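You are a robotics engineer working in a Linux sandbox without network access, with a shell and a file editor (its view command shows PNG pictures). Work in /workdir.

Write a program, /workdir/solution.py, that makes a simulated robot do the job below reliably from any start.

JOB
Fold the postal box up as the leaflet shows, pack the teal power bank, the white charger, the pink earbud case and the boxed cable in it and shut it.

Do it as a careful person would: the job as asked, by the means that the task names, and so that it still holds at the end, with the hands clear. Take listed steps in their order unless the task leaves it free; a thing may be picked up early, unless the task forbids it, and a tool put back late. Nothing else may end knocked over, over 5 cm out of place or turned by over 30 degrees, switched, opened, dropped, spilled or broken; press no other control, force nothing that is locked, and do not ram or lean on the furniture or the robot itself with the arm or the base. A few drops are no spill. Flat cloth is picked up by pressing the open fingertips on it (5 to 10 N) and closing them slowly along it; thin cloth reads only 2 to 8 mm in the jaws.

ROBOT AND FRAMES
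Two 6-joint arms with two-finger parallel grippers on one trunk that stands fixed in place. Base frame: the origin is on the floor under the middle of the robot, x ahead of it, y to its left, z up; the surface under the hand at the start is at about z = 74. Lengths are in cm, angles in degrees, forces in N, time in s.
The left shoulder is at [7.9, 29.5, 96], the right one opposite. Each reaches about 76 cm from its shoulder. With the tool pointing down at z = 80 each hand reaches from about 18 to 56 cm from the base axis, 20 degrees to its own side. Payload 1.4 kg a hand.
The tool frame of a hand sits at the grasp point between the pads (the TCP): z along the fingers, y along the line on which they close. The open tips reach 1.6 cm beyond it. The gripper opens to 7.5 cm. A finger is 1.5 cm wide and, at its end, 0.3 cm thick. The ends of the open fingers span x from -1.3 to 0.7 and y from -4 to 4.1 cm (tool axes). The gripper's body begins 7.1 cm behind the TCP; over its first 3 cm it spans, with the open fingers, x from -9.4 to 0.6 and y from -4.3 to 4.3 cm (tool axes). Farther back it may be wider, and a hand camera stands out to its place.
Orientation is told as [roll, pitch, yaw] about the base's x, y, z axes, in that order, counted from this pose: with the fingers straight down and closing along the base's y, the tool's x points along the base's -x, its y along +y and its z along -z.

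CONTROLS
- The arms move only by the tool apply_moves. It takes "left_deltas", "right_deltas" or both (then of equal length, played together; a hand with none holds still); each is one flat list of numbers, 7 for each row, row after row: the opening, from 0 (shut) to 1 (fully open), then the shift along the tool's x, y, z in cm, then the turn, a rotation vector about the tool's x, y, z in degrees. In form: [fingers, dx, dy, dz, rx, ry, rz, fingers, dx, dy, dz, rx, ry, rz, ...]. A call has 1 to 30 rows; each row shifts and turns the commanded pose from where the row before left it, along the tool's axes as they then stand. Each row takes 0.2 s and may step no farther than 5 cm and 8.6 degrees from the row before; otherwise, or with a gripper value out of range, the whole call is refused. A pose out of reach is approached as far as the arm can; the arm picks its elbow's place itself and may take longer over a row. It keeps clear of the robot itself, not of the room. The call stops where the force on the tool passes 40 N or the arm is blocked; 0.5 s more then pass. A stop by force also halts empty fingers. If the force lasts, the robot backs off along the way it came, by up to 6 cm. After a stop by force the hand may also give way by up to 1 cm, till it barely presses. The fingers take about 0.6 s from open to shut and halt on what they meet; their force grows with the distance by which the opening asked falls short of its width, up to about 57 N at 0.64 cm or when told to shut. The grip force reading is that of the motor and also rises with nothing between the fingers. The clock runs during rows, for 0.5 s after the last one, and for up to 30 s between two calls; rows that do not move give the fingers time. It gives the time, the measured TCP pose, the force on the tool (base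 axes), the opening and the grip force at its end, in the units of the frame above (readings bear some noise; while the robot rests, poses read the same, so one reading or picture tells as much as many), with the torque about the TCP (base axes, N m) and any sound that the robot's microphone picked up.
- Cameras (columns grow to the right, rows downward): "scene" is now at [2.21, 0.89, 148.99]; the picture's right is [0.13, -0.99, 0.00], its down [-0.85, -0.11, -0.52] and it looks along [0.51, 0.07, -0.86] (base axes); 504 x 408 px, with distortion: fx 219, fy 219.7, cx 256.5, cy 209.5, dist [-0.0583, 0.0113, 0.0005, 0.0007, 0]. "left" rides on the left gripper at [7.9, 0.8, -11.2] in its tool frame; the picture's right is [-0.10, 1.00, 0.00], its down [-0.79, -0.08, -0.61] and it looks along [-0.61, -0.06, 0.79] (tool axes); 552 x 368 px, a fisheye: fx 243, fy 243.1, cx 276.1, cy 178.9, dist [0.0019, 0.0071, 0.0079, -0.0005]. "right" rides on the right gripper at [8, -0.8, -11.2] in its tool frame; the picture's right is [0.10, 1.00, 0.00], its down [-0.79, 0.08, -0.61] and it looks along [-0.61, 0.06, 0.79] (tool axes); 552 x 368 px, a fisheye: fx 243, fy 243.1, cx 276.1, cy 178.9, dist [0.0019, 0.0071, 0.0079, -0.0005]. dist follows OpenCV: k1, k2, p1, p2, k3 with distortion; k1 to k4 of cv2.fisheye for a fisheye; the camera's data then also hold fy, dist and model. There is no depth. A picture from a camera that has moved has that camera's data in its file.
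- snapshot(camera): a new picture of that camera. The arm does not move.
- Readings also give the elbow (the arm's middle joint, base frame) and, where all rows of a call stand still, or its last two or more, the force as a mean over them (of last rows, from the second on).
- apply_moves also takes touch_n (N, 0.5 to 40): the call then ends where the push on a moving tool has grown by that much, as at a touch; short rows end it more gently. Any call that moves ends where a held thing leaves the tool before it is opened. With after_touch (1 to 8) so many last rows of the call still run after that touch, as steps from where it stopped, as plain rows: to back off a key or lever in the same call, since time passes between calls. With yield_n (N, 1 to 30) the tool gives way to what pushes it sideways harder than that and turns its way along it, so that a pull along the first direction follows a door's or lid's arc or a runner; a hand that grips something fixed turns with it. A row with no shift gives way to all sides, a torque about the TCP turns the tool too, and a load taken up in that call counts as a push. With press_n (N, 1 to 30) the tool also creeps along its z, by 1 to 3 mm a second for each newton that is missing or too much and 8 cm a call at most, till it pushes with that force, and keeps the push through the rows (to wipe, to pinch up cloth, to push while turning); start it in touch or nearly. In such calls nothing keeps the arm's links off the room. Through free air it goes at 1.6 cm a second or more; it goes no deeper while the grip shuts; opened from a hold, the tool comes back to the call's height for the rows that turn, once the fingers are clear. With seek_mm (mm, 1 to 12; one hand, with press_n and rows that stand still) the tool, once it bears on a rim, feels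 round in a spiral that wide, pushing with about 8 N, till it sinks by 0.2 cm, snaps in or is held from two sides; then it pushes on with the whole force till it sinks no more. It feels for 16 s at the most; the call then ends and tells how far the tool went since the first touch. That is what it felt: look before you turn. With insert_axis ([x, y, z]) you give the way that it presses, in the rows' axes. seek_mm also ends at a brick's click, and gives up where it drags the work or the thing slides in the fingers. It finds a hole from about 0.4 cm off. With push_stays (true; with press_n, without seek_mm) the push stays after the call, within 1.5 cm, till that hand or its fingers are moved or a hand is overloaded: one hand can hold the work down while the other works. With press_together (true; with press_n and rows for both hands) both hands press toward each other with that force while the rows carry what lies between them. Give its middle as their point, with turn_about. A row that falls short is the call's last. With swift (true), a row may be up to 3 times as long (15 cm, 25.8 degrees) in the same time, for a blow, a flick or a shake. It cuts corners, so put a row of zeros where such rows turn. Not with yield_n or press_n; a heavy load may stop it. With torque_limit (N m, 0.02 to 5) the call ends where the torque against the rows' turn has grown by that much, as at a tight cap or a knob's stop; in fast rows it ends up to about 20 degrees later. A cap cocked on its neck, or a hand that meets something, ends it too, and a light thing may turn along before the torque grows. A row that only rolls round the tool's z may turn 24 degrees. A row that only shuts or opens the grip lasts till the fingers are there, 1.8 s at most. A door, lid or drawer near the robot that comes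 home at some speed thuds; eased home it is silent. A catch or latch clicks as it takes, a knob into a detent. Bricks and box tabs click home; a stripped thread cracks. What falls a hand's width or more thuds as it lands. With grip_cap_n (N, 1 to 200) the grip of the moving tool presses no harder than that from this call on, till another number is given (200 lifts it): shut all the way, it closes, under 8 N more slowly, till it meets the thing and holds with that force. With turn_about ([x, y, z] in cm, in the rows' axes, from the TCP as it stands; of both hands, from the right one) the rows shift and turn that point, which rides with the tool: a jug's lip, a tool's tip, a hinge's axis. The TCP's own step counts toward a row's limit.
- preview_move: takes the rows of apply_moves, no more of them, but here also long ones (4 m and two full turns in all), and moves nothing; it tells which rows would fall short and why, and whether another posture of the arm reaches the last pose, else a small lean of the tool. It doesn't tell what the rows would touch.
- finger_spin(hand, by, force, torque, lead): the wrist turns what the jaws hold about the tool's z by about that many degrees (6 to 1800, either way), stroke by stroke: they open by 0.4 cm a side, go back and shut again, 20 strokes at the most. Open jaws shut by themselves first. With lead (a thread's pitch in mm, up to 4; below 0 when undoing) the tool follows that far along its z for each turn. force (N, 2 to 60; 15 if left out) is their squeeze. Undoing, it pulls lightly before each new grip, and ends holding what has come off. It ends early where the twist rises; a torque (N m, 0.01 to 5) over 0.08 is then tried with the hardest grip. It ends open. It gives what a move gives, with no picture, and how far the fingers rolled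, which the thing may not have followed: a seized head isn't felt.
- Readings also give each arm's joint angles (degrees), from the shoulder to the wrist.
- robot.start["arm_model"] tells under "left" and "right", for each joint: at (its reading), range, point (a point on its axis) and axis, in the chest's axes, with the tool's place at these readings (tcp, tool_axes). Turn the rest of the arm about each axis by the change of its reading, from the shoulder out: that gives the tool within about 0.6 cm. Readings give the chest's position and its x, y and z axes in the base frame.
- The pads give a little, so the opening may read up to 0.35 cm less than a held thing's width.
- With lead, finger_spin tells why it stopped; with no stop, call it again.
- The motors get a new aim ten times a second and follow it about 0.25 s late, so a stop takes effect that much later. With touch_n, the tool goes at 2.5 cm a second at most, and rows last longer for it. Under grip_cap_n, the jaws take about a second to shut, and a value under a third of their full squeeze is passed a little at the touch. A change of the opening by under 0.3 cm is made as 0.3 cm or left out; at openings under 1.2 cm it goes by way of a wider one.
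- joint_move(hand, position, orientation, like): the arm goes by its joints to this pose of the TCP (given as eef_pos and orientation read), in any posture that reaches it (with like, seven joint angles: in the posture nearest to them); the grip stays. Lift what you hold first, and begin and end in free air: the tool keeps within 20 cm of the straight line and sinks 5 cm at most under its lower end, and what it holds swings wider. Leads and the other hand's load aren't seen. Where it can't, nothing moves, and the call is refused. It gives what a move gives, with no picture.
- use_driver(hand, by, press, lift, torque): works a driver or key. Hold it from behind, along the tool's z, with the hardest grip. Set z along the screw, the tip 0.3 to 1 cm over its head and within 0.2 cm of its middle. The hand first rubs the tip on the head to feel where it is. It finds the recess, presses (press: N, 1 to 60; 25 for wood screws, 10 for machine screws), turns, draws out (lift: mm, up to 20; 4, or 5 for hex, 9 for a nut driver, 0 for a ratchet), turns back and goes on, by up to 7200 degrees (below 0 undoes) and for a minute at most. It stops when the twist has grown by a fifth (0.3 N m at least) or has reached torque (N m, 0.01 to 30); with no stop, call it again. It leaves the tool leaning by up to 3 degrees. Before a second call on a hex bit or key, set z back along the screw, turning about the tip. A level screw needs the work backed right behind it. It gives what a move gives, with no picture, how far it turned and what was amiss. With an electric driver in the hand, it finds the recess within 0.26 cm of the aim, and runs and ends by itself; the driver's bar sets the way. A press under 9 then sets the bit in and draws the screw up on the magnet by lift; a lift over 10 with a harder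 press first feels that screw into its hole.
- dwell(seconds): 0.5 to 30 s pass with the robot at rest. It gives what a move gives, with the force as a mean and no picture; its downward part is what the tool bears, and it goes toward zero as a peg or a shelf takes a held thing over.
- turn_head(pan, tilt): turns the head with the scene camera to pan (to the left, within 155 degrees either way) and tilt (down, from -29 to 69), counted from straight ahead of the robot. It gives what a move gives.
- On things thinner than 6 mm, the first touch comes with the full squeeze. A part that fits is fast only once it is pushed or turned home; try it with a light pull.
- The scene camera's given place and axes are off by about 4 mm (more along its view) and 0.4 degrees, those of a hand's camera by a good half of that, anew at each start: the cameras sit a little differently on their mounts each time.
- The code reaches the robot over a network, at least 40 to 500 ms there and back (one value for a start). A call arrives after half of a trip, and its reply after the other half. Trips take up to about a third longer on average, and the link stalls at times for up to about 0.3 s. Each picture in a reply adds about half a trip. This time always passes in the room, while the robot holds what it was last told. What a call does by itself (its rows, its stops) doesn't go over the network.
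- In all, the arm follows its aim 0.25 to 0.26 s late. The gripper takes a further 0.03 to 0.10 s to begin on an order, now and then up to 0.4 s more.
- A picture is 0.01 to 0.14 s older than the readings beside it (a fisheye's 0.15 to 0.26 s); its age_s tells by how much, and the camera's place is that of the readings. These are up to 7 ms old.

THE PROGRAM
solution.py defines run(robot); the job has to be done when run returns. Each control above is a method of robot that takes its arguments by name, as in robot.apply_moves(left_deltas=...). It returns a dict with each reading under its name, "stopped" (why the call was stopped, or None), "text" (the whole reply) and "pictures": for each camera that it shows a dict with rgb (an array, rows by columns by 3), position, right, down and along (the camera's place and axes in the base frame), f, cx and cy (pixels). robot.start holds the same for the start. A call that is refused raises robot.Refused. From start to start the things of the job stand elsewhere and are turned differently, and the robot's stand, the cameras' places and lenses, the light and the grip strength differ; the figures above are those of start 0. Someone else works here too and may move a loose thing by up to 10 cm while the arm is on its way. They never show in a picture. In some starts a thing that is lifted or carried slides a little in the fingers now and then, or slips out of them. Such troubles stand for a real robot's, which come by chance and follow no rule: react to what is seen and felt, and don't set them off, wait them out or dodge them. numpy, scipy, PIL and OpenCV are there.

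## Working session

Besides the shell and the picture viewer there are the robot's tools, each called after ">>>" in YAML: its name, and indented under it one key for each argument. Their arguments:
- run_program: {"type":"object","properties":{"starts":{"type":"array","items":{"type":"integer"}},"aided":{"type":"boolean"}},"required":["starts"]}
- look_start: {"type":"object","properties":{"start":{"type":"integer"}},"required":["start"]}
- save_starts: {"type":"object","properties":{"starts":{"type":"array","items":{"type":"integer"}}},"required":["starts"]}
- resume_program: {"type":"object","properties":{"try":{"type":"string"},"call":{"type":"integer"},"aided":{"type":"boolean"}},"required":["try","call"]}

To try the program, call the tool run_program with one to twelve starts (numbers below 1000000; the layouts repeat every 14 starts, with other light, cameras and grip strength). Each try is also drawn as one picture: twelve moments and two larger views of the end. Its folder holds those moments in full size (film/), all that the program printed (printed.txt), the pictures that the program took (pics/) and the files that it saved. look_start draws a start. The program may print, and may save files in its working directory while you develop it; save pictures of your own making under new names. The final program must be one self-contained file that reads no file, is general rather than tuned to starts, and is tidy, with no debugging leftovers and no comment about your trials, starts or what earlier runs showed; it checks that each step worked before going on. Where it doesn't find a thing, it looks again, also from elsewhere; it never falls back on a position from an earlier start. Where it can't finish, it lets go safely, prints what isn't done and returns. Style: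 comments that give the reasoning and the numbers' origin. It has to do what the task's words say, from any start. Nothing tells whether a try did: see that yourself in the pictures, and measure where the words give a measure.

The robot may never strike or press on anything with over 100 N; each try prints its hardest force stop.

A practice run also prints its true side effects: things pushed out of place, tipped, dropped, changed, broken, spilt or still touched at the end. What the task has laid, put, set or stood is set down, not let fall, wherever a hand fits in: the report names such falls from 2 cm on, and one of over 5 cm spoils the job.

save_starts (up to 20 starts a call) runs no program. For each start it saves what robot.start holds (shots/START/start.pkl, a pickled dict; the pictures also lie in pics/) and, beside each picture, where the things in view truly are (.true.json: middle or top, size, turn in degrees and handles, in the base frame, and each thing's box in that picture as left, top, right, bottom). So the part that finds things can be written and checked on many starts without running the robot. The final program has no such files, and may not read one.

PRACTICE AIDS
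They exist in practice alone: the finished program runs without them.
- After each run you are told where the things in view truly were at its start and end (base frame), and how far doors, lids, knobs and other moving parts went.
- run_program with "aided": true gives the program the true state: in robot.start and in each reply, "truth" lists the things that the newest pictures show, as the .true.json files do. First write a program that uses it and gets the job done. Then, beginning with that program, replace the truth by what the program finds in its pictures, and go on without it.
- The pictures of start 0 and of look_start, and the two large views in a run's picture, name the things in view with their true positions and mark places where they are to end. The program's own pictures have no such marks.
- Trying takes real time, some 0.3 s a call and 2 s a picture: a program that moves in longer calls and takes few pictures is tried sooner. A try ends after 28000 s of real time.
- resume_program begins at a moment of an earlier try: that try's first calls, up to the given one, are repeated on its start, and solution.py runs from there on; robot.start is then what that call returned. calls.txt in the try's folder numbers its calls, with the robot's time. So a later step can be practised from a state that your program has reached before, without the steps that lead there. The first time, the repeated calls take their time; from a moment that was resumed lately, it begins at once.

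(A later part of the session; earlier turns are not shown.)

```bash
cd /workdir; for s in 1 3 4 6 7 8 9 10 11 13; do echo "--- $s"; cat runs/102_start$s/printed.txt | cut -c1-420 | head -16; done
```

```text
--- 1

[ns@7] 6/9 7/9 11/14 32/30 37/38 67/68 73/74 78/79 
[fs@223] 4/5 8/10 19/19 34/34 75/72 77/75 
[nfe@408] 
[bring@408] p 63/61 
[ffe@439] 
[bring@439] STOP twist right hand OOR: row 9  62/60 
[bring@461] p 
[front@475] clicks 0 6/10,78,91 
[bring@535] 
[front@538] Setback: the front wall has stayed down

[bring@569] 
[front@572] Setback: the front wall has stayed down

[bring@604] p 
--- 3

[ns@7] 7/10 14/15 29/29 34/38 68/70 75/77 78/80 
[fs@201] 7/6 12/13 28/28 37/38 75/74 76/76 
[nfe@370] 
[bring@370] p 63/61 
[ffe@401] 
[bring@401] 62/61 
[bring@424] p 
[front@436] STOP roll_front w 1 (left hand): force 42 N  STOP seat_tabs w 6 (left hand): force 43 N  STOP seat_tabs w 6 (left hand): force 49 N  STOP seat_tabs  16 (left hand): force 43 N  STOP seat_tabs w 3 (left hand): force 58 N  clicks 0 75/44,57,2 
[bring@481] 
[front@484] <v41 0.57 0.5> clicks 0 33/36,23,50 
[bring@519] 
[front@522] clicks 0 44/34,10,61 Setback: the front wall does not lock

[bring@575] STOP take_side  3 (right hand): force 45 N  p p 
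[front@598] clicks 0 -8/4,34,123 
--- 4

[ns@7] 8/9 21/21 38/41 76/76 79/79 
[fs@152] 5/4 15/13 28/31 36/39 73/75 77/80 
[nfe@324] 
[bring@324] p 63/61 
[ffe@356] 
[bring@356] 63/62 
[bring@378] p 
[front@390] clicks 2 89/90,81,98 
[fbe@430] 50/52 89/90 
[nbe@466] 52/51 90/91 
[back@502] 39,7/40,6 
[fw@520] 89/86 
[nw@536] 110/0 
[tuck@549] 53/52 
[stock@568] boxe in 
--- 6

[ns@7] -4/0 -3/0 -3/0 -3/0 5/8 8/10 14/15 STOP bear  1 (right hand): force 48 N  16/20 STOP bear  1 (right hand): force 41 N  28/31 STOP bear  1 (right hand): force 45 N  STOP leave  3 (right hand): force 40 N  STOP travel pose is now the measured one STOP travel pose is now the measured one <v24 0.81 3.9> 97/53 
[fs@301] STOP travel right hand OOR: row 1  STOP land can't take that pose f STOP land can't take that pose f STOP bear can't take that pose f Setback: the hand was stopped
STOP shift can't take that pose f 
--- 7

[ns@7] 3/4 8/9 10/11 -4/25 -5/26 -5/26 -5/26 -7/26 -8/25 44/45 75/75 79/78 
[fs@317] 6/7 9/9 19/22 40/42 72/74 76/77 
[nfe@485] 
[bring@485] p 63/62 
[ffe@517] 
[bring@517] STOP twist right hand OOR: row 9  62/61 
[bring@539] p 
[front@553] STOP seat_tabs w 2 (left hand): force 40 N  clicks 2 90/90,80,99 
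[fbe@598] 50/52 89/90 
[nbe@635] 51/51 89/89 
[back@671] STOP travel right hand OOR: row 11 37,7/37,6 
[fw@691] 90/88 
[nw@707] 120/0 
[tuck@721] 55/52 
[stock@740] teal in 
--- 8

[ns@7] 6/8 8/10 13/16 -5/29 -3/30 -3/30 -1/30 -5/30 46/48 75/75 75/75 
[fs@302] 11/10 24/26 40/42 78/75 78/77 
[nfe@453] 
[bring@453] p 63/62 
[ffe@490] 
[bring@490] 62/61 
[bring@517] p 
[front@529] Setback: the front wall has stayed down

[bring@560] p 
[front@572] STOP roll_front w 2 (left hand): force 41 N  STOP roll_front w 5 (left hand): force 46 N  STOP roll_front w 5 (left hand): force 46 N  STOP seat_tabs w 5 (left hand): force 47 N  STOP seat_tabs w 6 (left hand): force 41 N  STOP move  13 (left hand): force 42 N  STOP seat_tabs w 3 (left hand): force 41 N  clicks 0 47/42,11,1 
[bring@610] p 
[front@622] STOP move  12 (left hand): force 43 N  clicks 0 51/47,17,1 
[bring@659] 
[front@662] clicks 0 50/50,45,62 Setback: the front wall does not lock
--- 9

[ns@7] -0/6 6/12 8/13 6/12 6/12 8/13 7/14 8/14 9/14 -6/27 -7/28 35/40 73/74 79/79 
[fs@377] 8/8 11/10 19/21 35/36 75/76 77/79 
[nfe@551] 
[bring@551] p 61/60 
[ffe@582] 
[bring@582] 63/61 
[bring@603] p 
[front@615] clicks 0 78/46,50,59 
[bring@662] 
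[front@665] clicks 0 77/90,80,99 
[bring@715] 
[front@718] clicks 0 89/90,81,98 Setback: the front wall does not lock

[bring@776] 
[front@779] clicks 0 89/90,80,99 
--- 10

[ns@7] 5/8 7/9 7/10 9/12 5/26 4/26 1/26 1/26 2/26 5/26 33/37 62/63 74/75 78/79 
[fs@371] 7/8 8/9 8/9 9/10 22/22 36/37 76/74 80/78 
[nfe@599] 
[bring@599] p 62/60 
[ffe@630] 
[bring@630] p 62/61 
[bring@661] p 
[front@673] STOP roll_front w 1 (left hand): force 43 N  STOP seat_tabs w 5 (left hand): force 45 N  STOP seat_tabs w 6 (left hand): force 48 N  STOP seat_tabs  14 (left hand): force 43 N  STOP seat_tabs w 3 (left hand): force 58 N  clicks 0 51/50,58,2 
[bring@718] 
[front@721] clicks 0 48/38,26,50 
[bring@756] 
[front@759] clicks 0 50/39,12,59 Setback: the front wall does not lock

[bring@805] p 
[front@817] clicks 0 44/38,5,67 
--- 11

[ns@7] 2/4 6/10 7/11 7/10 6/10 8/11 9/14 11/14 -1/27 3/28 34/38 68/69 75/76 76/77 
[fs@402] 4/4 14/17 31/32 46/46 71/72 78/78 
[nfe@581] 
[bring@581] p 62/61 
[ffe@613] 
[bring@613] 62/61 
[bring@636] p 
[front@648] clicks 0 56/39,50,61 
[bring@708] p 
[front@720] clicks 0 57/43,52,57 
[bring@757] p 
[front@769] clicks 0 78/90,78,100 Setback: the front wall does not lock

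[bring@827] p 
[front@839] clicks 2 89/90,80,99 
--- 13

[ns@7] 5/6 8/9 8/10 10/12 -2/28 -4/29 -1/29 -4/29 -3/29 -7/29 -7/29 -2/29 -8/29 22/29 Setback: the near side does not stay bent

[ns@348] 39/43 73/74 73/74 
[fs@438] 4/5 11/10 10/10 11/11 20/23 38/38 77/77 80/80 
[nfe@689] 
[bring@689] p 63/60 
[ffe@720] 
[bring@720] p 63/61 
[bring@753] p 
[front@765] clicks 0 7/9,60,108 
[bring@821] 
[front@824] Setback: the front wall has stayed down

[bring@856] 
[front@859] STOP raise_front  4 (right hand): force 44 N  Setback: the front wall has stayed down
```

```bash
cd /workdir; head -42 runs/102_start7/detail.txt | cut -c1-260
```

```text
  v1 s c4 0.91 at 44.4,-14.3,-18 err[-0.3  1.  -0.3]
  v2 r c7 0.90 at 44.8,-15.2,-18 err[ 0.1  0.1 -0.3] [ 2.3 -1.7 -0.8] [-0.1  0.2  0.2]
== near side call 7
  v3 r c10 0.85 at 44.9,-15.3,-18 err[ 0.2  0.  -0.1] [ 2.  -2.2 -0.8] [-0.1  0.2 -0. ]
drag z0.1 [-5.9  0.3  0. ]
  v4 r c21 0.85 at 39.6,-14.9,-17 err[ 0.2 -0.1  0.4] [ 2.1 -2.3 -1.1] [-0.1  0.2 -0.1]
near side from 0.0 d1.0 z0.2 (-3.6) (-3.0) r-3: S0 w6.5 r-3: S-2 w5.8 r-3: S-4 w5.7 r-3: S10 w5.7 r3: S10 w5.6 N20~6; r7: S9 w5.6~10; r10: S9 w5.6~14; r14: S8 w5.5~18; r17: S-3 w5.4~22; peak 22
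  v5 r c40 0.87 at 39.6,-15.1,-16 err[ 0.4 -0.2 -0.2] [ 2.1 -2.9 -0.9] [-0.1  0.2 -0.1] near side -0/4
  v6 r c43 0.88 at 39.6,-15.1,-17 err[ 0.4 -0.2 -0.5] [ 2.6 -1.5 -0.7] [-0.1  0.2 -0. ] near side 3/4
near side from 2.6 d1.0 z0.1 r-2: S-1 w6.5 r-2: S3 w5.8 r-2: S3 w5.8 r-2: S10 w5.7 r4: S10 w5.7~9; r7: S10 w5.7~13; r13: S9 w5.7~20; r17: S8 w5.6~24; r20: S7 w5.6~28; peak 28
  v7 r c61 0.84 at 39.5,-15.1,-16 err[ 0.4 -0.1 -0.2] [ 2.1 -2.7 -0.9] [-0.1  0.2 -0.1] near side 4/9
  v8 r c64 0.84 at 39.5,-15.2,-16 err[ 0.4 -0.2 -0.4] [ 2.6 -1.5 -0.8] [-0.1  0.2 -0. ] near side 8/9
near side from 7.7 d1.0 z0.0 (-3.6) (-3.0) (-2.4) (-2.7) r-3: S0 w6.6 r-3: S-2 w5.7 r-3: S-2 w5.7 N13 r-3: S10 w5.6 r1: S9 w5.6~11; r4: S8 w5.6~15; r8: S7 w5.6~19; r11: S7 w5.5~23; r15: S5 w5.5~27; peak 27
  v9 r c86 0.85 at 39.4,-15.3,-16 err[ 0.3 -0.1  0.8] [ 2.1 -2.6 -0.8] [-0.1  0.2 -0.1] near side 6/11
  v10 r c89 0.86 at 39.5,-15.4,-16 err[ 0.4 -0.2  0.5] [ 2.6 -1.4 -0.8] [-0.1  0.2 -0. ] near side 10/11
near side from 10.1 d2.2 z0.2 (-3.3) (-2.7) (-2.4) r-2: S-2 w7.5 N12 r-2: S0 w7.0 r-2: S-1 w6.9 r-2: S11 w6.8 r4: S8 w6.8~18; r7: S6 w6.7~23; r11: S3 w6.7~28; r13: S12 w6.6~31; r19: S5 w6.4~40; r23: S4 w6.4~45; r26: S5 w6.3~51; r29: S5 w6.1~53; r32: S6 w6.0~58
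  v11 r c118 0.79 at 39.3,-15.4,-16 err[ 0.4 -0.1 -0.2] [ 2.1 -2.5 -0.9] [-0.1  0.2  0. ] near side 22/25
  v12 r c121 0.82 at 39.4,-15.6,-16 err[ 0.5 -0.3 -0.4] [ 2.5 -1.6 -0.7] [-0.1  0.2 -0.1] near side -4/25
near side from 0.0 d1.0 z0.1 (-3.6) (-3.0) (-2.7) (-2.5) r-3: S0 w6.5 r-3: S-4 w5.7 r-3: S-4 w5.7 r-3: S-4 w5.4 r-3: S9 w5.3 r1: S7 w5.3~3; r4: S5 w5.2 N20~7; peak 7
  v13 r c140 0.80 at 39.6,-15.7,-16 err[ 0.4 -0.   0.7] [ 2.1 -2.5 -0.8] [-0.1  0.2  0. ] near side 21/26
  v14 r c143 0.82 at 39.7,-15.9,-17 err[ 0.5 -0.2  0.5] [ 2.5 -1.6 -0.7] [-0.1  0.2 -0.1] near side -5/26
near side from 0.0 d1.0 z0.2 (-3.6) (-3.0) (-2.4) r-2: S0 w6.5 r-2: S-2 w5.8 r-2: S-2 w5.8 r-2: S-4 w5.4 r-2: S10 w5.3 r4: S6 w5.2~6; peak 6
  v15 r c160 0.80 at 39.9,-16.0,-16 err[ 0.4 -0.1  0.6] [ 2.1 -2.6 -0.8] [-0.1  0.2 -0. ] near side 21/26
  v16 r c163 0.83 at 40.0,-16.1,-17 err[ 0.5 -0.2  0.5] [ 2.4 -1.6 -0.7] [-0.1  0.2 -0.1] near side -5/26
near side from 0.0 d1.0 z0.2 (-3.6) (-3.0) (-2.4) (-2.1) r-2: S0 w6.5 r-2: S-1 w5.8 r-2: S-2 w5.8 r-2: S-2 w5.5 N13 r-2: S10 w5.3 r1: S7 w5.3~3; peak 3
  v17 r c181 0.79 at 40.2,-16.3,-17 err[ 0.3 -0.   0.5] [ 2.  -2.7 -0.8] [-0.1  0.2 -0. ] near side 21/26
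  v18 r c184 0.82 at 40.3,-16.5,-17 err[ 0.4 -0.2  0.3] [ 2.4 -1.7 -0.7] [-0.1  0.2 -0.1] near side -5/26
near side from 0.0 d1.0 z0.1 r-2: S0 w6.5 r-2: S-4 w5.7 r-2: S-4 w5.7 N12 r-2: S-4 w5.4 r-2: S9 w5.3 r1: S7 w5.3~3; r5: S4 w5.2~7; peak 7
  v19 r c200 0.79 at 40.5,-16.6,-17 err[ 0.4 -0.1  0.5] [ 2.  -2.7 -0.8] [-0.1  0.2  0. ] near side 22/26
  v20 r c203 0.81 at 40.5,-16.7,-17 err[ 0.4 -0.2  0.3] [ 2.4 -1.7 -0.7] [-0.1  0.2 -0.1] near side -7/26
near side from 0.0 d1.0 z0.1 r-2: S0 w6.5 r-2: S-1 w5.8 r-2: S-2 w5.8 r-2: S-4 w5.4 r-2: S8 w5.3 r-2: S8 w5.1 r-2: S12 w4.8 r4: S9 w4.7 N20~5; r7: S7 w4.7 N20~8; r11: S6 w4.6~12; peak 12
  v21 r c221 0.79 at 40.7,-17.0,-17 err[ 0.3 -0.1  0.2] [ 2.  -2.7 -0.7] [-0.1  0.2  0. ] near side 22/25
  v22 r c224 0.80 at 40.8,-17.2,-17 err[ 0.4 -0.3  0. ] [ 2.4 -1.7 -0.7] [-0.1  0.2 -0.1] near side -8/25
drag z0.0 [-1.8  2.2  0. ]
  v23 r c234 0.79 at 39.2,-15.3,-16 err[ 0.4 -0.2 -0. ] [ 1.9 -2.7 -1. ] [-0.1  0.2 -0.1] near side 17/25
near side from 17.4 d2.3 z0.1 (-3.3) r-3: S-2 w7.5 N11 r-3: S-1 w6.9 r-3: S-2 w6.9 N19 r-3: S2 w6.7 r-3: S6 w6.5 r0: S2 w6.4~22; r0: S9 w6.2~22; r4: S6 w6.1~26; r7: S-1 w6.0~31; r10: S8 w5.8~34; r13: S3 w5.7 N19~38; r16: S8 w5.5~41; r19: S3 w5.4~45; r22: S8 w5
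  v24 r c265 0.87 at 39.3,-15.5,-16 err[ 0.3 -0.1  0.3] [ 2.1 -2.5 -0.8] [-0.1  0.2 -0. ] near side 47/45
  v25 r c268 0.86 at 39.5,-15.7,-16 err[ 0.5 -0.3  0.1] [ 2.4 -1.7 -0.7] [-0.1  0.2 -0.1] near side 44/45
near side from 43.7 d3.4 z0.2 r-2: S-2 w7.5 N14 r-2: S-1 w6.9 r-2: S-1 w6.9 r-2: S-2 w6.6~48; r-2: S-2 w6.3~52; r-2: S-1 w6.0~57; r-2: S-0 w5.7~61; r-2: S0 w5.4~65; r-2: S0 w5.1~69; r-2: S0 w4.8~72; r-2: S0 w4.5~76; r-2: S-2 w4.1~80; r-2: S-1 w3.8~84; r6: S5 w
  v26 r c297 0.90 at 39.3,-15.7,-16 err[ 0.2 -0.   0.2] [ 2.1 -2.3 -0.8] [-0.1  0.2 -0. ] near side 75/75
near side from 75.2 d5.6 z0.1 r10: S2 w7.2~82; r18: S-1 w6.7~92; r26: S-2 w6.3~100; r31: S-3 w6.0~106; r31: S-4 w5.6~110; r31: S-4 w5.3~114; r31: S5 w5.3~118; r31: S3 w4.7~123; r31: S3 w4.4~129; r30: S3 w4.1~135; r29: S3 w4.1~141; r28: S7 w3.9~142; peak 142
  v27 r c317 0.89 at 39.3,-15.9,-16 err[ 0.3 -0.1  0.2] [ 2.1 -2.5 -0.8] [-0.1  0.2 -0.1] near side 79/78
```

```bash
cd /workdir; cat dev/off.py dev/data.py dev/sheet.py; cat mk.sh rs.sh; cat dev/tv.py | head -40
```

```text
import glob
exec(''.join(open(f).read() for f in sorted(glob.glob('/workdir/src/*.py'))))
np.set_printoptions(suppress=True,precision=1,linewidth=200,legacy='1.25')
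def fake(B):
    job=Job.__new__(Job); a=Arms.__new__(Arms); job.arms=a; job.blank=B
    a.skew={h:np.zeros(3) for h in SHOULDER}; a.slip={h:np.zeros(3) for h in SHOULDER}; a.aimed={h:(np.array([24.,1.4*SHOULDER[h][1],96]),DOWN) for h in SHOULDER}; return job
import pickle,glob,cv2,numpy as np
def load(f):
    r=pickle.load(open(f,'rb')); p=dict(r['picture'])
    if np.asarray(p['rgb']).ndim<3: p['rgb']=cv2.imdecode(p['rgb'],1)
    r['picture']=p; return r
import sys, cv2, numpy as np
def sheet(fs,out,cols=3,sc=1.0):
    ims=[]
    for f in fs:
        im=cv2.imread(f) if isinstance(f,str) else f
        im=cv2.resize(im,None,fx=sc,fy=sc,interpolation=cv2.INTER_AREA if sc<1 else cv2.INTER_CUBIC)
        if isinstance(f,str): cv2.putText(im,f.split('/')[-1][:-4],(4,14),0,0.5,(0,255,255),1)
        ims.append(im)
    h=max(i.shape[0] for i in ims); w=max(i.shape[1] for i in ims); rows=-(-len(ims)//cols)
    S=np.zeros((rows*h,min(cols,len(ims))*w,3),np.uint8)
    for k,i in enumerate(ims): S[k//cols*h:k//cols*h+i.shape[0],k%cols*w:k%cols*w+i.shape[1]]=i
    cv2.imwrite(out,S)
if __name__=='__main__':
    sheet(sys.argv[3:],'/workdir/tmp/o.png',int(sys.argv[1]),float(sys.argv[2]))
#!/bin/bash
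# mk.sh experiment.py : builds solution.py from the parts and an experiment
cd /workdir; cat src/[a-x]_*.py src/y_dev.py $1 > solution.py; python -m py_compile solution.py
#!/bin/bash
# rs.sh runs/NNN_startS call : builds solution.py from tmp/e.py with the saved state of that try
cd /workdir; python - "$1" "$2" <<'P'
import sys,json
S=[json.loads(l) for l in open(sys.argv[1]+'/states.txt')]; c=int(sys.argv[2])
S=[d for d in S if d['calls']<=c][-1:]
open('tmp/r.py','w').write(f'STATES = {S}\nCALL = {c}\n'+open('tmp/e.py').read())
P
./mk.sh tmp/r.py
# tv.py mode files : fits recorded views from perturbed guesses
exec(open('/workdir/dev/off.py').read()); exec(open('/workdir/dev/data.py').read())
import sys,time,os
sys.path.insert(0,'/workdir/dev'); from sheet import sheet
amp=float(sys.argv[1]); ims=[]; rng=np.random.default_rng(int(os.environ.get('SEED',0))); T={}; E=[]
for f in sys.argv[2:]:
    r=load(f)
    if r['cam']=='scene': continue
    tints=T.setdefault((f.split('_start')[1].split('/')[0],r['cam']),[])
    v=View(r['picture'],tints,r.get('limbs',()),r['tool'],r['opening'],r['skew']+amp*rng.normal(0,1.2,3),r['slip'],r['mount'])
    b=r['blank']; bent={**b['bent'],**r['truth']}; true=dict(bent); names=list(r['loose'] or {})
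    doubt={n:2 for n in PANELS if bent[n]>12}
    if bent['back wall']>12: doubt.update({'back wall':6,'lid':4})
    if b.get('tilt',0): doubt['tilt']=3
    for n in names: doubt[n]=18; bent[n]+=amp*rng.normal(0,14)
    if bent['back wall']>12: bent['back wall']+=amp*rng.normal(0,5)
    held=bent['front wall']>80 and r['cam']=='right'; k=0.5 if held else 1
    if held: doubt.update(place=0.8,yaw=2)
    G=Blank(b['x']+k*amp*rng.normal(0,1.5),b['y']+k*amp*rng.normal(0,1.5),b['yaw']+k*amp*rng.normal(0,3),bent,b.get('tilt',0)+amp*rng.normal(0,2)*(b.get('tilt',0)>0))
    t=time.time(); F=Fit(v,G,doubt); t=time.time()-t; B=F.blank
    R0=Blank(b['x'],b['y'],b['yaw'],None,b.get('tilt',0))
    d=B.local(r['tool'][0]+v.slip)-R0.local(r['tool'][0]+r['slip'])
    err=[B.bent[n]-true[n] for n in names]
    bad=np.abs(d).max()>0.6 or any(abs(e)>4 for e in err) or F.share<0.6
    E.append([*d,err[0] if err else 0,F.share,t])
    if bad or os.environ.get('ALL'):
        print(f[5:-4],f'{F.share:.2f} {t:.1f}s',d,f"yaw{B.yaw-b['yaw']:.1f}",*[f'{n} {B.bent[n]:.0f}/{true[n]:.0f}~{F.unsure[n]:.1f}' for n in F.names if n in names or abs(B.bent[n]-true[n])>4])
        im=drawn(v,B); cv2.putText(im,f[5:-4],(4,14),0,0.55,(0,255,255),1); ims.append(im)
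E=np.array(E); np.set_printoptions(precision=2); print(len(E),'median',np.median(E,axis=0),'mad',np.median(abs(E-np.median(E,axis=0)),axis=0))
if ims: sheet(ims[:12],'/workdir/tmp/o.png',3,0.85)
```

```bash
cd /workdir; python dev/sheet.py 2 1.3 runs/102_start7/v011.jpg runs/102_start7/v012.jpg runs/102_start13/v014.jpg runs/102_start10/v012.jpg
```

```text
(no output)
```

View /workdir/tmp/o.png

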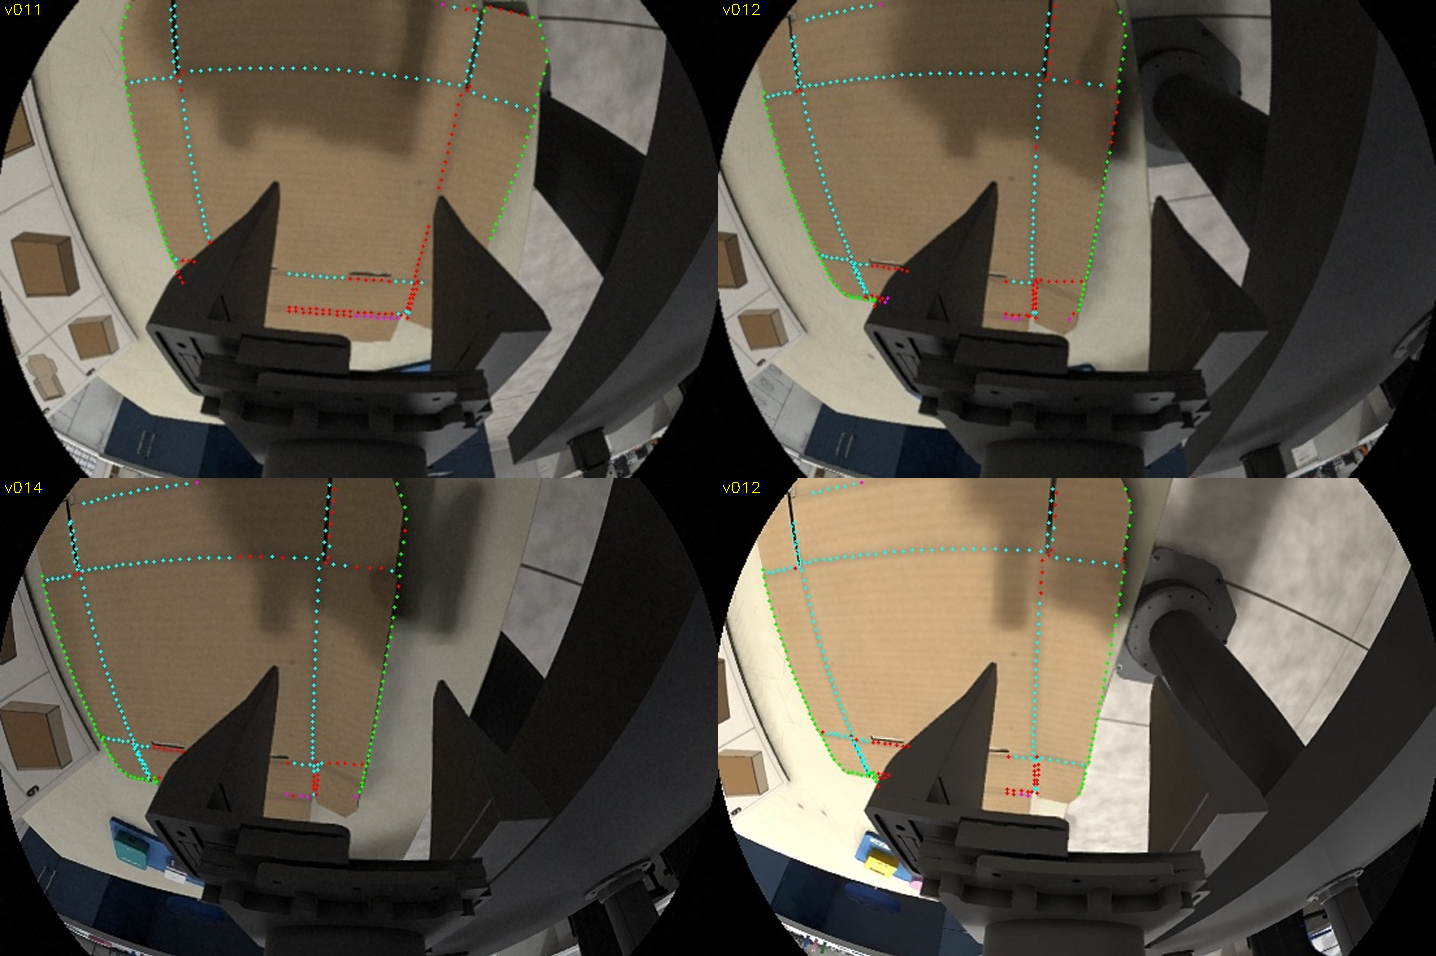

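```bash
cd /workdir; head -40 runs/102_start6/detail.txt | cut -c1-330
```

```text
  v1 s c4 0.89 at 45.4,-14.7,3 err[-0.4  0.3  0.5]
  v2 r c7 0.88 at 45.7,-14.3,3 err[-0.1  0.7  0.6] [-0.3  3.3  0.2] [-0.1 -0.1  0. ]
== near side call 7
  v3 r c10 0.84 at 45.8,-14.2,3 err[0.  0.8 0.6] [-0.6  3.2  0.2] [-0.1 -0.1 -0.2]
near side from 0.2 d1.0 z0.1 (-3.6) (-4.8) (-6.0) (-7.2) (-8.4) (-9.6) (-10.8) r-11: S0 w6.5 r-11: S10 w6.0 r-11: S10 w6.0 r-7: S8 w6.0~4; r-4: S8 w5.9 N16~8; r-0: S6 w5.9 N18~12; peak 12
  v4 r c31 0.84 at 46.1,-14.5,2 err[0.1 0.7 0.3] [-0.5  2.7  0.3] [-0.1 -0.1 -0.2] near side -1/0
  v5 r c34 0.87 at 45.9,-14.2,2 err[-0.1  1.   0.1] [-0.6  3.4  0.2] [-0.1 -0.1 -0.3] near side -4/0
near side from 0.0 d1.0 z0.2 (-3.6) (-4.8) (-6.0) (-7.2) (-8.4) (-9.6) (-10.8) r-11: S0 w6.5 r-11: S13 w6.0 N12 r-11: S11 w6.0 r-5: S8 w5.9 N14~7; r-1: S7 w5.9 N15~11; peak 11
  v6 r c54 0.83 at 46.2,-14.7,2 err[ 0.1  0.7 -0.1] [-0.6  2.8  0.3] [-0.1 -0.1 -0.2] near side -2/0
  v7 r c57 0.87 at 46.0,-14.4,2 err[-0.1  1.  -0.4] [-0.6  3.4  0.2] [-0.1 -0.1 -0.2] near side -3/0
near side from 0.0 d1.0 z0.2 (-3.6) (-4.8) (-6.0) (-7.2) (-8.4) (-9.6) (-10.8) r-11: S0 w6.5 r-11: S11 w6.0 r-11: S11 w6.0 r-5: S8 w5.9 N13~7; r-1: S7 w5.9 N16~11; peak 11
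  v8 r c77 0.83 at 46.1,-14.9,2 err[0.2 0.7 0.6] [-1.   2.8  0.2] [-0.1 -0.1 -0.1] near side 5/0
  v9 r c80 0.87 at 45.8,-14.6,1 err[-0.1  1.   0.2] [-0.7  3.5  0.2] [-0.1 -0.1 -0.2] near side -3/0
near side from 0.0 d1.0 z0.2 (-3.6) (-4.8) (-6.0) (-7.2) (-8.4) (-9.6) (-10.8) r-11: S0 w6.5 r-11: S11 w6.0 r-11: S11 w6.0 N10 r-5: S9 w6.0 N18~7; r-1: S7 w5.9 N17~11; r2: S7 w5.9 N19~15; peak 15
  v10 r c101 0.86 at 46.0,-15.0,1 err[0.1 0.7 0.2] [-0.7  3.   0.2] [-0.1 -0.1 -0.2] near side 3/0
  v11 r c104 0.86 at 45.8,-14.7,1 err[-0.1  1.  -0. ] [-0.7  3.5  0.2] [-0.1 -0.1 -0.2] near side -3/0
near side from 0.0 d1.0 z0.1 (-3.6) (-4.8) (-6.0) (-7.2) (-8.4) (-9.6) (-10.8) r-11: S0 w6.5 r-11: S8 w5.9 r-11: S7 w5.9 r-11: S23 w5.9 r-5: S12 w5.7 N18~7; r1: S10 w5.7 N14~14; r7: S7 w5.6 N14~21; r11: S7 w5.6 N18~25; peak 25
  v12 r c127 0.78 at 46.1,-15.2,1 err[ 0.1  0.7 -0.1] [-0.7  3.   0.3] [-0.1 -0.1 -0.2] near side 13/8
  v13 r c130 0.85 at 45.9,-14.9,1 err[-0.1  1.  -0.4] [-0.7  3.6  0.2] [-0.1 -0.1 -0.2] near side 5/8
near side from 5.1 d1.0 z0.0 (-3.6) (-4.8) (-6.0) (-7.2) (-8.4) (-9.6) (-10.8) r-11: S0 w6.5 r-11: S11 w6.0 N13 r-11: S10 w6.0 N11 r-7: S7 w5.9 N19~8; r-4: S5 w5.8 N20~13; peak 13
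  v14 r c151 0.78 at 46.3,-15.3,1 err[0.2 0.8 0.7] [-0.7  2.8  0.2] [-0.1 -0.1 -0.2] near side 14/10
  v15 r c154 0.85 at 46.1,-15.1,0 err[-0.   1.   0.3] [-0.6  3.7  0.3] [-0.1 -0.1 -0.1] near side 8/10
near side from 8.4 d2.2 z0.0 (-3.3) r-3: S0 w7.5 N11 r-3: S8 w7.1 r-3: S8 w7.1 N19 r0: S5 w7.1 N19~13; r4: S2 w7.0 N17~18; r6: S8 w6.8~21; r10: S5 w6.7 N20~27; r13: S5 w6.7 N19~32; r17: S4 w6.7 N18~37; r19: S3 w6.4 N19~40; r22: S0 w6.0 N19~41; r25: S-3 w5.9 N19~46; r29: S-3 w5.9 N18~51; r32: S-3 w5.9 N16~57; r35: S5 w5.8 N17~59;
  v16 r c178 0.79 at 46.3,-15.6,0 err[0.1 0.6 0.1] [-0.5  3.   0.3] [-0.1 -0.1 -0.2] near side 17/15
  v17 r c181 0.79 at 46.1,-15.3,-0 err[-0.1  0.9 -0.2] [-0.6  3.5  0.2] [-0.1 -0.1 -0.2] near side 14/15
   STOP bear<lift_flap<stroke stopped in row 1 (right hand): force 48 N 
near side from 13.6 d2.3 z0.1 (-3.3) (-2.7) (-2.1) (-2.4) (-2.2) r-2: S-3 w7.5 r-2: S4 w7.0 r-2: S3 w7.0 N16 r-2: S11 w6.8 r4: S6 w6.7 N18~21; r7: S3 w6.7~27; r10: S8 w6.5~30; r13: S4 w6.4 N17~35; r16: S4 w6.0 N19~37; r18: S4 w5.7 N19~39; r21: S7 w5.5 N19~41; r24: S5 w5.5 N17~46; r28: S4 w5.4 N18~50; r31: S4 w5.4 N16~55; r34: S5
  v18 r c212 0.80 at 48.8,-16.1,1 err[-0.2  0.9  0.2] [-0.3  3.4  0.1] [-0.1 -0.1 -0.2] near side 13/20
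  v19 r c215 0.78 at 48.9,-16.1,1 err[-0.1  0.9 -0. ] [-0.2  3.6  0.3] [-0.1 -0.1 -0.3] near side 16/20
drag z0.1 [-2.4  1.1  0. ]
  v20 r c226 0.83 at 47.4,-15.5,2 err[ 0.1  0.9 -0.2] [-0.3  2.9  0.1] [-0.1 -0.1 -0.3]
   STOP bear<lift_flap<stroke stopped in row 1 (right hand): force 41 N 
near side from 17.5 d2.3 z0.3 (-3.3) (-2.7) (-2.1) (-2.4) (-2.7) (-3.0) (-2.8) r-3: S-2 w7.5 r-3: S4 w7.0 r-3: S4 w7.0 N19 r-3: S10 w6.8~18; r1: S5 w6.8 N19~22; r4: S2 w6.7 N18~27; r7: S6 w6.5~31; r10: S2 w6.3 N19~36; r13: S6 w6.1 N19~39; r16: S2 w6.0 N18~44; r19: S3 w5.8 N19~46; r21: S-1 w5.3 N16~47; r25: S1 w5.3 N19~52; r28: S
  v21 r c261 0.83 at 49.1,-16.0,-0 err[0.1 0.6 0.5] [-0.3  3.1  0.9] [-0.1 -0.1 -0.2] near side 29/31
  v22 r c264 0.83 at 49.0,-15.8,-1 err[ 0.   0.8 -0.1] [-0.5  3.6  0.3] [-0.1 -0.1 -0.2] near side 28/31
drag z0.0 [-2.5  0.8  0. ]
  v23 r c274 0.79 at 47.2,-15.4,-0 err[0.1 0.8 0.7] [-0.4  3.   0.1] [-0.1 -0.1 -0.3]
   STOP bear<lift_flap<stroke stopped in row 1 (right hand): force 45 N 
   STOP leave<stroke<crease stopped in row 3 (right hand): force 40 N 
near side from 28.1 d2.7 z0.1 r-2: S-3 w7.5 r-2: S2 w7.0 r-2: S2 w7.0 r-2: S9 w6.8 r1: S2 w6.7~33; r4: S2 w6.3 N19~37; r6: S2 w6.0~40; r9: S2 w5.8~44; r11: S-1 w5.3 N19~46; r14: S2 w5.1~48; r16: S1 w4.8 N18~50; r19: S2 w4.5 N18~51; r21: S1 w4.1 N18~52; r25: S1 w4.1 N18~56; r28: S2 w4.1 N18~59; r32: S1 w4.1 N17~62; r35: S-7 w4.0 
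```

```bash
cd /workdir; for s in 1 3 4 7 8 9 10 11 13; do echo "--- $s"; awk '/== front call/{c++} c==1' runs/102_start$s/detail.txt | head -9 | cut -c1-250; done
```

```text
--- 1
== front call 475
  v39 l c478 0.91 at 40.0,-14.0,1 err[ 0.1  0.  -0. ] [ 1.8 -0.6 -1.8] [-0.1  0.8 -0.3]
  v40 l c494 0.88 at 40.0,-14.0,1 err[-0.1  0.2  1. ] [ 1.4 -0.7 -0.5] [-0.3  0.5 -0.5] front wall 37/38 near front ear 79/87 far side 77/66
  v41 l c532 0.74 at 40.0,-14.0,1 err[-0.1  0.  -0. ] [ 1.5 -0.6 -0.9] [-0.1  0.6 -0.6] front wall 6/10 wall top 83/78 inner wall 83/91 near front ear 80/90 far side 76/62 far front ear 60/84
== bring call 535
  v42 r c538 0.82 at 39.9,-14.0,0 err[-0.2  0.  -0.5] [ 0.9 -0.5 -0.5] [-0.  -0.   0.3] wall top 83/78 inner wall 84/91 near front ear 81/90 far front ear 60/84
--- 3
== front call 436
  v37 l c439 0.91 at 39.7,-14.1,1 err[-0.2  0.4  0.1] [3.3 0.  1.2] [-0.1  0.5 -0.4]
  v38 l c455 0.66 at 39.7,-14.1,1 err[0.  0.2 0.1] [2.9 0.7 1.7] [ 0.2  0.1 -0.7] front wall 38/37 near front ear 61/88 far side 77/66
   STOP roll_front<fold_front<run stopped in row 1 (left hand): force 42 N 
   STOP seat_tabs<roll_front<fold_front stopped in row 6 (left hand): force 43 N 
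   STOP seat_tabs<roll_front<fold_front stopped in row 6 (left hand): force 49 N 
   STOP seat_tabs<roll_front<fold_front stopped in row 16 (left hand): force 43 N 
   STOP seat_tabs<roll_front<fold_front stopped in row 3 (left hand): force 58 N 
   touch
--- 4
== front call 390
  v34 l c393 0.91 at 39.9,-14.2,1 err[-0.1  0.6  0.2] [ 0.4 -0.3  2.2] [-0.1  0.4 -0. ]
  v35 l c409 0.83 at 39.9,-14.2,1 err[-0.1  0.6  0.2] [ 0.2 -0.4  2.5] [-0.4  0.3 -0.3] front wall 39/39 near front ear 81/86
   HEARD heard: click, click
  v36 l c430 0.88 at 39.9,-14.2,1 err[0.1 0.6 0.2] [0.4 0.3 1.6] [0.3 0.5 0. ]
== far back ear call 430
  v37 l c436 0.92 at 39.7,-14.4,2 err[-0.1  0.4  0.7] [ 0.3 -0.1  2.2] [-0.1  0.4  0.1]
far back ear 0 to 100 (-1, 20) 4
  v38 r c443 0.87 at 41.1,-13.3,-2 t0 err[0.1 0.4 0. ] [1.4 1.6 0.3] [ 0.1 -0.   0. ]
--- 7
== front call 553
  v48 l c556 0.88 at 39.8,-14.0,1 err[ 0.1 -0.1  0.3] [-0.9 -1.3  0.4] [-0.2  0.   0.5]
  v49 l c572 0.88 at 39.8,-14.0,1 err[-0.1  0.   0.3] [-1.  -1.5  1. ] [-0.5  0.2  0.3] front wall 39/38 near front ear 78/87
   HEARD heard: click, click
   STOP seat_tabs<roll_front<fold_front stopped in row 2 (left hand): force 40 N 
  v50 l c598 0.89 at 39.8,-14.0,1 err[-0.2  0.   0.3] [-0.8 -0.8  1. ] [-0.5  0.4  0.6]
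== far back ear call 598
  v51 l c604 0.92 at 39.8,-14.0,2 err[-0.2 -0.   0.5] [-0.8 -1.   0.9] [-0.5  0.2  0.4]
far back ear 0 to 100 (-1, 20) 4
--- 8
== front call 529
  v45 l c532 0.90 at 39.9,-17.3,2 err[-0.2  0.3 -0.4] [-4.  -2.2 -0. ] [-0.8 -0.1  1. ]
  v46 l c548 0.74 at 39.9,-17.3,2 err[-0.4  0.1 -1.4] [-3.7 -3.4 -0.6] [-0.6 -0.2  0.8] front wall 16/16 far side 78/66 far front ear 66/61
SETBACK the front wall has stayed down 548
  v47 s c557 0.94 at 40.9,-16.7,3 err[0.6 0.7 0.2] near front ear 70/62
  v48 r c560 0.89 at 40.4,-17.1,3 err[0.1 0.3 0.1] [-2.3 -0.9  3.3] [0.3 0.2 0.3] near front ear 70/62 far front ear 66/61
== bring call 560
  v49 r c563 0.84 at 40.2,-17.0,2 err[-0.1  0.4 -0.5] [-2.5 -0.4  2.7] [0.2 0.1 0.4] near front ear 69/62 far front ear 66/61
  v50 r c572 0.86 at 40.1,-15.4,2 err[-0.1  0.3 -0.3] [-2.7 -0.6  2.4] [0.2 0.1 0.4] near front ear 69/61 far front ear 66/60
--- 9
== front call 615
  v53 l c618 0.92 at 39.9,-14.0,2 err[-0.1  0.5 -0.5] [ 0.3  0.5 -4.8] [-0.5  1.7  0.1]
  v54 l c635 0.78 at 39.9,-14.0,2 err[0.2 0.6 0.5] [ 0.1 -0.4 -4.1] [-0.2  1.3 -0.5] front wall 38/38 near front ear 80/86 far side 79/68
   touch
  v55 l c659 0.70 at 39.9,-14.0,2 err[-0.1  0.4 -0.5] [ 0.5  0.8 -5.5] [ 0.4  1.  -0.4] front wall 78/46 wall top 73/50 inner wall 70/59 far front ear 60/78
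== bring call 662
  v56 r c665 0.87 at 39.8,-14.0,2 err[-0.2  0.4 -0.1] [-1.3  2.7  0.1] [ 0.1 -0.1  0.1] front wall 78/46 wall top 73/50 inner wall 70/59 far front ear 60/78
--- 10
== front call 673
  v57 l c676 0.93 at 39.6,-13.9,2 err[-0.   0.5 -0.5] [1.5 1.5 0.1] [ 0.6  1.  -0.4]
  v58 l c693 0.78 at 39.6,-13.9,2 err[ 0.3  0.4 -0.5] [ 0.9  1.4 -0.2] [ 0.7  0.8 -0.5] front wall 34/36 near front ear 72/87 far side 78/67 far front ear 53/61
   STOP roll_front<fold_front<run stopped in row 1 (left hand): force 43 N 
   STOP seat_tabs<roll_front<fold_front stopped in row 5 (left hand): force 45 N 
   STOP seat_tabs<roll_front<fold_front stopped in row 6 (left hand): force 48 N 
   STOP seat_tabs<roll_front<fold_front stopped in row 14 (left hand): force 43 N 
   STOP seat_tabs<roll_front<fold_front stopped in row 3 (left hand): force 58 N 
   touch
--- 11
== front call 648
  v53 l c651 0.92 at 39.3,-17.5,1 err[0.2 0.2 0.3] [ 1.   1.7 -0.5] [ 0.2  0.7 -0.3]
  v54 l c667 0.80 at 39.3,-17.5,1 err[-0.  -0.   0.3] [ 0.7  2.  -0.2] [-0.   0.3 -0.3] front wall 36/36 near front ear 70/87 far side 80/67
   touch
  v55 l c705 0.63 at 39.3,-17.5,1 err[-0.1 -0.5 -0.7] [ 1.5  1.7 -1. ] [ 0.2 -0.9 -0.3] front wall 56/39 wall top 60/50 inner wall 72/61 far front ear 62/75
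== bring call 708
  v56 r c711 0.85 at 39.7,-16.8,2 err[0.3 0.2 0. ] [ 1.5 -0.9 -4.4] [-0.1 -0.   0.3] front wall 57/39 wall top 61/50 inner wall 72/61 far front ear 62/75
  v57 r c720 0.85 at 40.5,-14.0,1 err[ 0.5  0.2 -0. ] [ 1.6 -1.8 -4.2] [-0.1 -0.   0.1] front wall 57/40 wall top 61/48 inner wall 72/59 far front ear 62/72
--- 13
== front call 765
  v65 l c768 0.89 at 39.4,-14.0,2 err[0.4 0.5 0.5] [ 2.1  1.5 -0.5] [ 0.1  1.4 -0.4]
  v66 l c784 0.86 at 39.4,-14.0,2 err[0.5 0.3 0.5] [1.7 1.3 0. ] [ 0.5  0.7 -0.7] front wall 39/39 near front ear 79/88 far side 79/68
  v67 l c820 0.72 at 39.4,-14.0,2 err[ 0.6 -0.1 -0.5] [ 1.8  1.4 -1.2] [ 1.   0.8 -0.8] front wall 7/9 wall top 42/60 inner wall 99/108 near front ear 80/87 far side 79/59 far front ear 61/79
== bring call 821
  v68 r c824 0.82 at 39.3,-13.4,2 err[0.5 0.5 0.4] [ 1.3 -0.1 -4.9] [0.1 0.  0.1] wall top 42/60 inner wall 99/108 near front ear 80/87 far front ear 61/79
```

```bash
cd /workdir; for s in 0 1 2 3 4 5 6 7 8 10 11 12; do echo "--- $s"; cat runs/101_start$s/printed.txt | cut -c1-200 | sed -n 2,3p; done; grep -n "near side from" runs/101_start6/detail.txt runs/101_start4/detail.txt runs/101_start3/detail.txt | cut -c1-300
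```

```text
--- 0
[fs@7] 8/8 10/10 19/21 34/35 45/46 72/73 72/73 
[ns@209] 13/13 30/32 39/42 76/76 79/79 
--- 1
  File "<frozen runpy>", line 203, in _run_module_as_main
  File "<frozen runpy>", line 88, in _run_code
--- 2
[fs@7] 15/17 33/33 37/38 74/72 78/77 
[ns@161] 8/9 16/15 STOP bear  1 (right hand): force 40 N  32/32 38/39 72/73 78/78 
--- 3
[fs@7] 9/7 20/20 33/33 39/39 72/71 75/74 
[ns@187] 14/10 20/14 23/19 36/35 75/76 77/80 
--- 4
[fs@7] 12/9 22/25 39/42 76/77 78/80 
[ns@159] 13/11 38/39 74/76 77/79 
--- 5
[fs@7] 4/5 7/9 10/11 20/20 33/34 69/70 75/76 77/78 
[ns@249] 5/3 7/5 8/6 19/20 31/34 47/48 76/74 80/78 
--- 6
[fs@7] 5/4 12/11 25/26 37/37 STOP bear  1 (right hand): force 42 N  62/63 79/78 
[ns@180] 5/3 5/4 5/4 7/6 11/9 36/36 72/73 73/74 
--- 7
  File "<frozen runpy>", line 203, in _run_module_as_main
  File "<frozen runpy>", line 88, in _run_code
--- 8
[fs@7] 3/4 11/12 27/29 38/41 76/75 79/78 
[ns@179] 11/10 11/12 23/24 35/38 72/71 78/77 
--- 10
[fs@7] 9/10 23/23 37/38 77/76 78/78 
[ns@167] <v14 0.27 33.1> Setback: the box does not look as it should
--- 11
[fs@7] 0/2 4/5 11/12 16/19 32/33 74/74 75/76 
[ns@235] 11/10 34/36 72/75 75/77 
--- 12
[fs@7] <v5 0.89 2.1> 2/1 0/2 5/4 8/6 10/9 9/8 10/9 10/9 13/14 Setback: the far side does not stay bent

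runs/101_start6/detail.txt:26:near side from 2.3 d1.0 z0.1 peak 20
runs/101_start6/detail.txt:29:near side from 4.9 d1.0 z0.0 peak 16
runs/101_start6/detail.txt:32:near side from 5.1 d1.0 z-0.1 peak 19
runs/101_start6/detail.txt:35:near side from 5.4 d1.0 z-0.0 peak 24
runs/101_start6/detail.txt:38:near side from 6.7 d1.0 z-0.2 peak 27
runs/101_start6/detail.txt:41:near side from 11.0 d2.2 z0.0 peak 86
runs/101_start6/detail.txt:44:near side from 36.2 d3.0 z0.0 peak 142
runs/101_start6/detail.txt:46:near side from 72.0 d5.4 z0.1 peak 142
runs/101_start4/detail.txt:22:near side from 3.5 d1.0 z-0.0 peak 33
runs/101_start4/detail.txt:25:near side from 12.6 d2.2 z0.0 peak 81
runs/101_start4/detail.txt:28:near side from 38.0 d3.1 z0.0 peak 143
runs/101_start4/detail.txt:30:near side from 74.3 d5.6 z0.1 peak 142
runs/101_start3/detail.txt:25:near side from 0.9 d1.0 z0.0 peak 30
runs/101_start3/detail.txt:28:near side from 14.0 d2.3 z-0.3 peak 83
runs/101_start3/detail.txt:31:near side from 19.6 d2.4 z-0.2 peak 86
runs/101_start3/detail.txt:34:near side from 23.4 d2.5 z0.0 peak 86
runs/101_start3/detail.txt:37:near side from 36.5 d3.0 z0.0 peak 142
runs/101_start3/detail.txt:39:near side from 74.8 d5.6 z0.1 peak 143
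```

```bash
cd /workdir; cat src/a_geom.py | sed -n 1,104p
```

```text
import re

import cv2
import numpy as np
from scipy import ndimage
from scipy.spatial import distance
from scipy.spatial.transform import Rotation

# ---------------------------------------------------------------- geometry

X, Y, Z = np.eye(3)
TABLE = 74.0            # height of the work surface, as the task gives it
TIP = 1.6               # the fingertips reach this far beyond the TCP
SPAN = 7.5              # full opening of the gripper
DOWN = np.diag([-1., 1., -1.])      # tool axes at orientation [0, 0, 0]
SHOULDER = {'left': np.array([6., 30., 96.]), 'right': np.array([6., -30., 96.])}


def sin(deg):
    return np.sin(np.radians(deg))


def cos(deg):
    return np.cos(np.radians(deg))


def unit(v):
    return v / np.maximum(np.linalg.norm(v, axis=-1, keepdims=True), 1e-9)


def turn(vector):
    """Rotation matrix of a rotation vector given in degrees."""
    return Rotation.from_rotvec(vector, degrees=True).as_matrix()


def turn_of(matrix):
    return Rotation.from_matrix(matrix).as_rotvec(degrees=True)


def wrist(hand, p, R):
    """The wrist's centre, from the first joint's axis (lengths from arm_model)."""
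    return p - 16.63 * R[:, 2] - 4.4 * R[:, 0] - SHOULDER[hand]


def joints(hand, p, R):
    """Joint angles for a tool pose, the reach that the arm has left (cm), and each joint's
    line as a point and an axis."""
    side = 1 if hand == 'right' else -1
    w, z = wrist(hand, p, R), R[:, 2]
    out = unit(w * [1, 1, 0])
    across = np.cross(Z, out)
    pitch = np.degrees(np.arctan2(z @ out, z[2])) % 360
    sway = np.degrees(np.arcsin(np.clip(z @ across, -1, 1)))
    x, h = w @ out - 2 - 7.38 * sin(pitch), w[2] - 7.38 * cos(pitch)
    upper, fore, far = 26.4, 25.22, np.hypot(x, h)
    bend = np.degrees(np.arccos(np.clip((far**2 - upper**2 - fore**2) / (2 * upper * fore), -1, 1)))
    lift = np.degrees(np.arctan2(x, h) - np.arctan2(fore * sin(bend), upper + fore * cos(bend)))
    front = cos(pitch) * out - sin(pitch) * Z
    roll = np.degrees(np.arctan2(front @ R[:, 1], front @ R[:, 0]))
    angles = [side * np.degrees(np.arctan2(w[1], w[0])), lift, bend + 13.75,
              pitch - lift - bend - 13.75, 90 - side * sway, -side * roll]
    points = [0 * Z, 2 * out, (2 + upper * sin(lift)) * out + upper * cos(lift) * Z, (2 + x) * out + h * Z, w, w]
    return np.array(angles), upper + fore - far, (SHOULDER[hand] + points, np.array([Z, across, across, across, front, z]))


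def pushing(hand, p, R, point, force):
    """The pose to ask for so that the soft arm stays at (p, R) while its `point` exerts `force`."""
    points, axes = joints(hand, p, R)[2]
    torques = np.sum(axes * np.cross(point - points, force), axis=1) / 100
    # degrees per N m, from the lag of the readings behind the command under load
    spins = axes * (torques * [0.16, 0.14, 0.17, 1.9, 1.9, 1.9])[:, None]
    return p + np.radians(np.cross(spins, p - points).sum(axis=0)), turn(spins.sum(axis=0)) @ R


def ease(hand, p, R):
    """Degrees between a pose and the nearest joint limit; negative if out of reach."""
    q, spare, _ = joints(hand, p, R)
    if spare <= 0:
        return 5 * spare
    return min(np.min(q - [-148, -88, 14, -88, 2, -118]), np.min([173, 118, 175, 88, 178, 118] - q))


# Balls that stand for an arm where the robot keeps the two apart, fitted to preview_move's
# answers: link (0 forearm, 1 wrist, 2 hand), centre in that link's axes, radius.
BALLS = np.array([(0, -2.8, 5.6, 2, 1.9), (0, -8, 0, 4, 3.5), (0, 1.7, 0, -1.1, 4.7), (1, -5.4, 0, -3.1, 3.2),
                  (1, 0.4, 0, 6.7, 3.4), (1, -1.9, 0, -0.4, 3.6), (2, -4.7, 0, -15.1, 3.3), (2, -8, 0, -9.6, 2.6),
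                  (2, -6.7, 5.3, -9, 1.2), (2, -6.7, -5.3, -9, 1.2), (2, -2.6, 0, -6.3, 2.8), (2, 0, 0, 0.5, 1.3),
                  (2, 8.5, 0, -12, 2), (2, 3.9, 0, -12, 1.2)])


def balls(hand, p, R):
    points, axes = joints(hand, p, R)[2]
    links = [(points[k], np.c_[a, axes[1], np.cross(a, axes[1])])
             for k in (3, 4) for a in [unit(points[k] - points[k - 1])]] + [(p, R)]
    return np.array([links[int(b[0])][0] + links[int(b[0])][1] @ b[1:4] for b in BALLS])


def gap(one, other):
    """Room (cm) between an arm's balls and the other arm's, the robot's table-high base and
    the arm's own post; the last two are fitted like the balls, but only to 2 cm."""
    x, y, z = one.T
    base = np.hypot(np.maximum(x - 16.8, 0), np.maximum(z - 86.6, 0))
    post = np.hypot(np.hypot(x - 3.8, abs(y) - 30), np.maximum(z - 96, 0)) - 7.3
    return np.min(np.c_[distance.cdist(one, other) - BALLS[:, 4], base - 1, post - 1] - BALLS[:, 4:])
```

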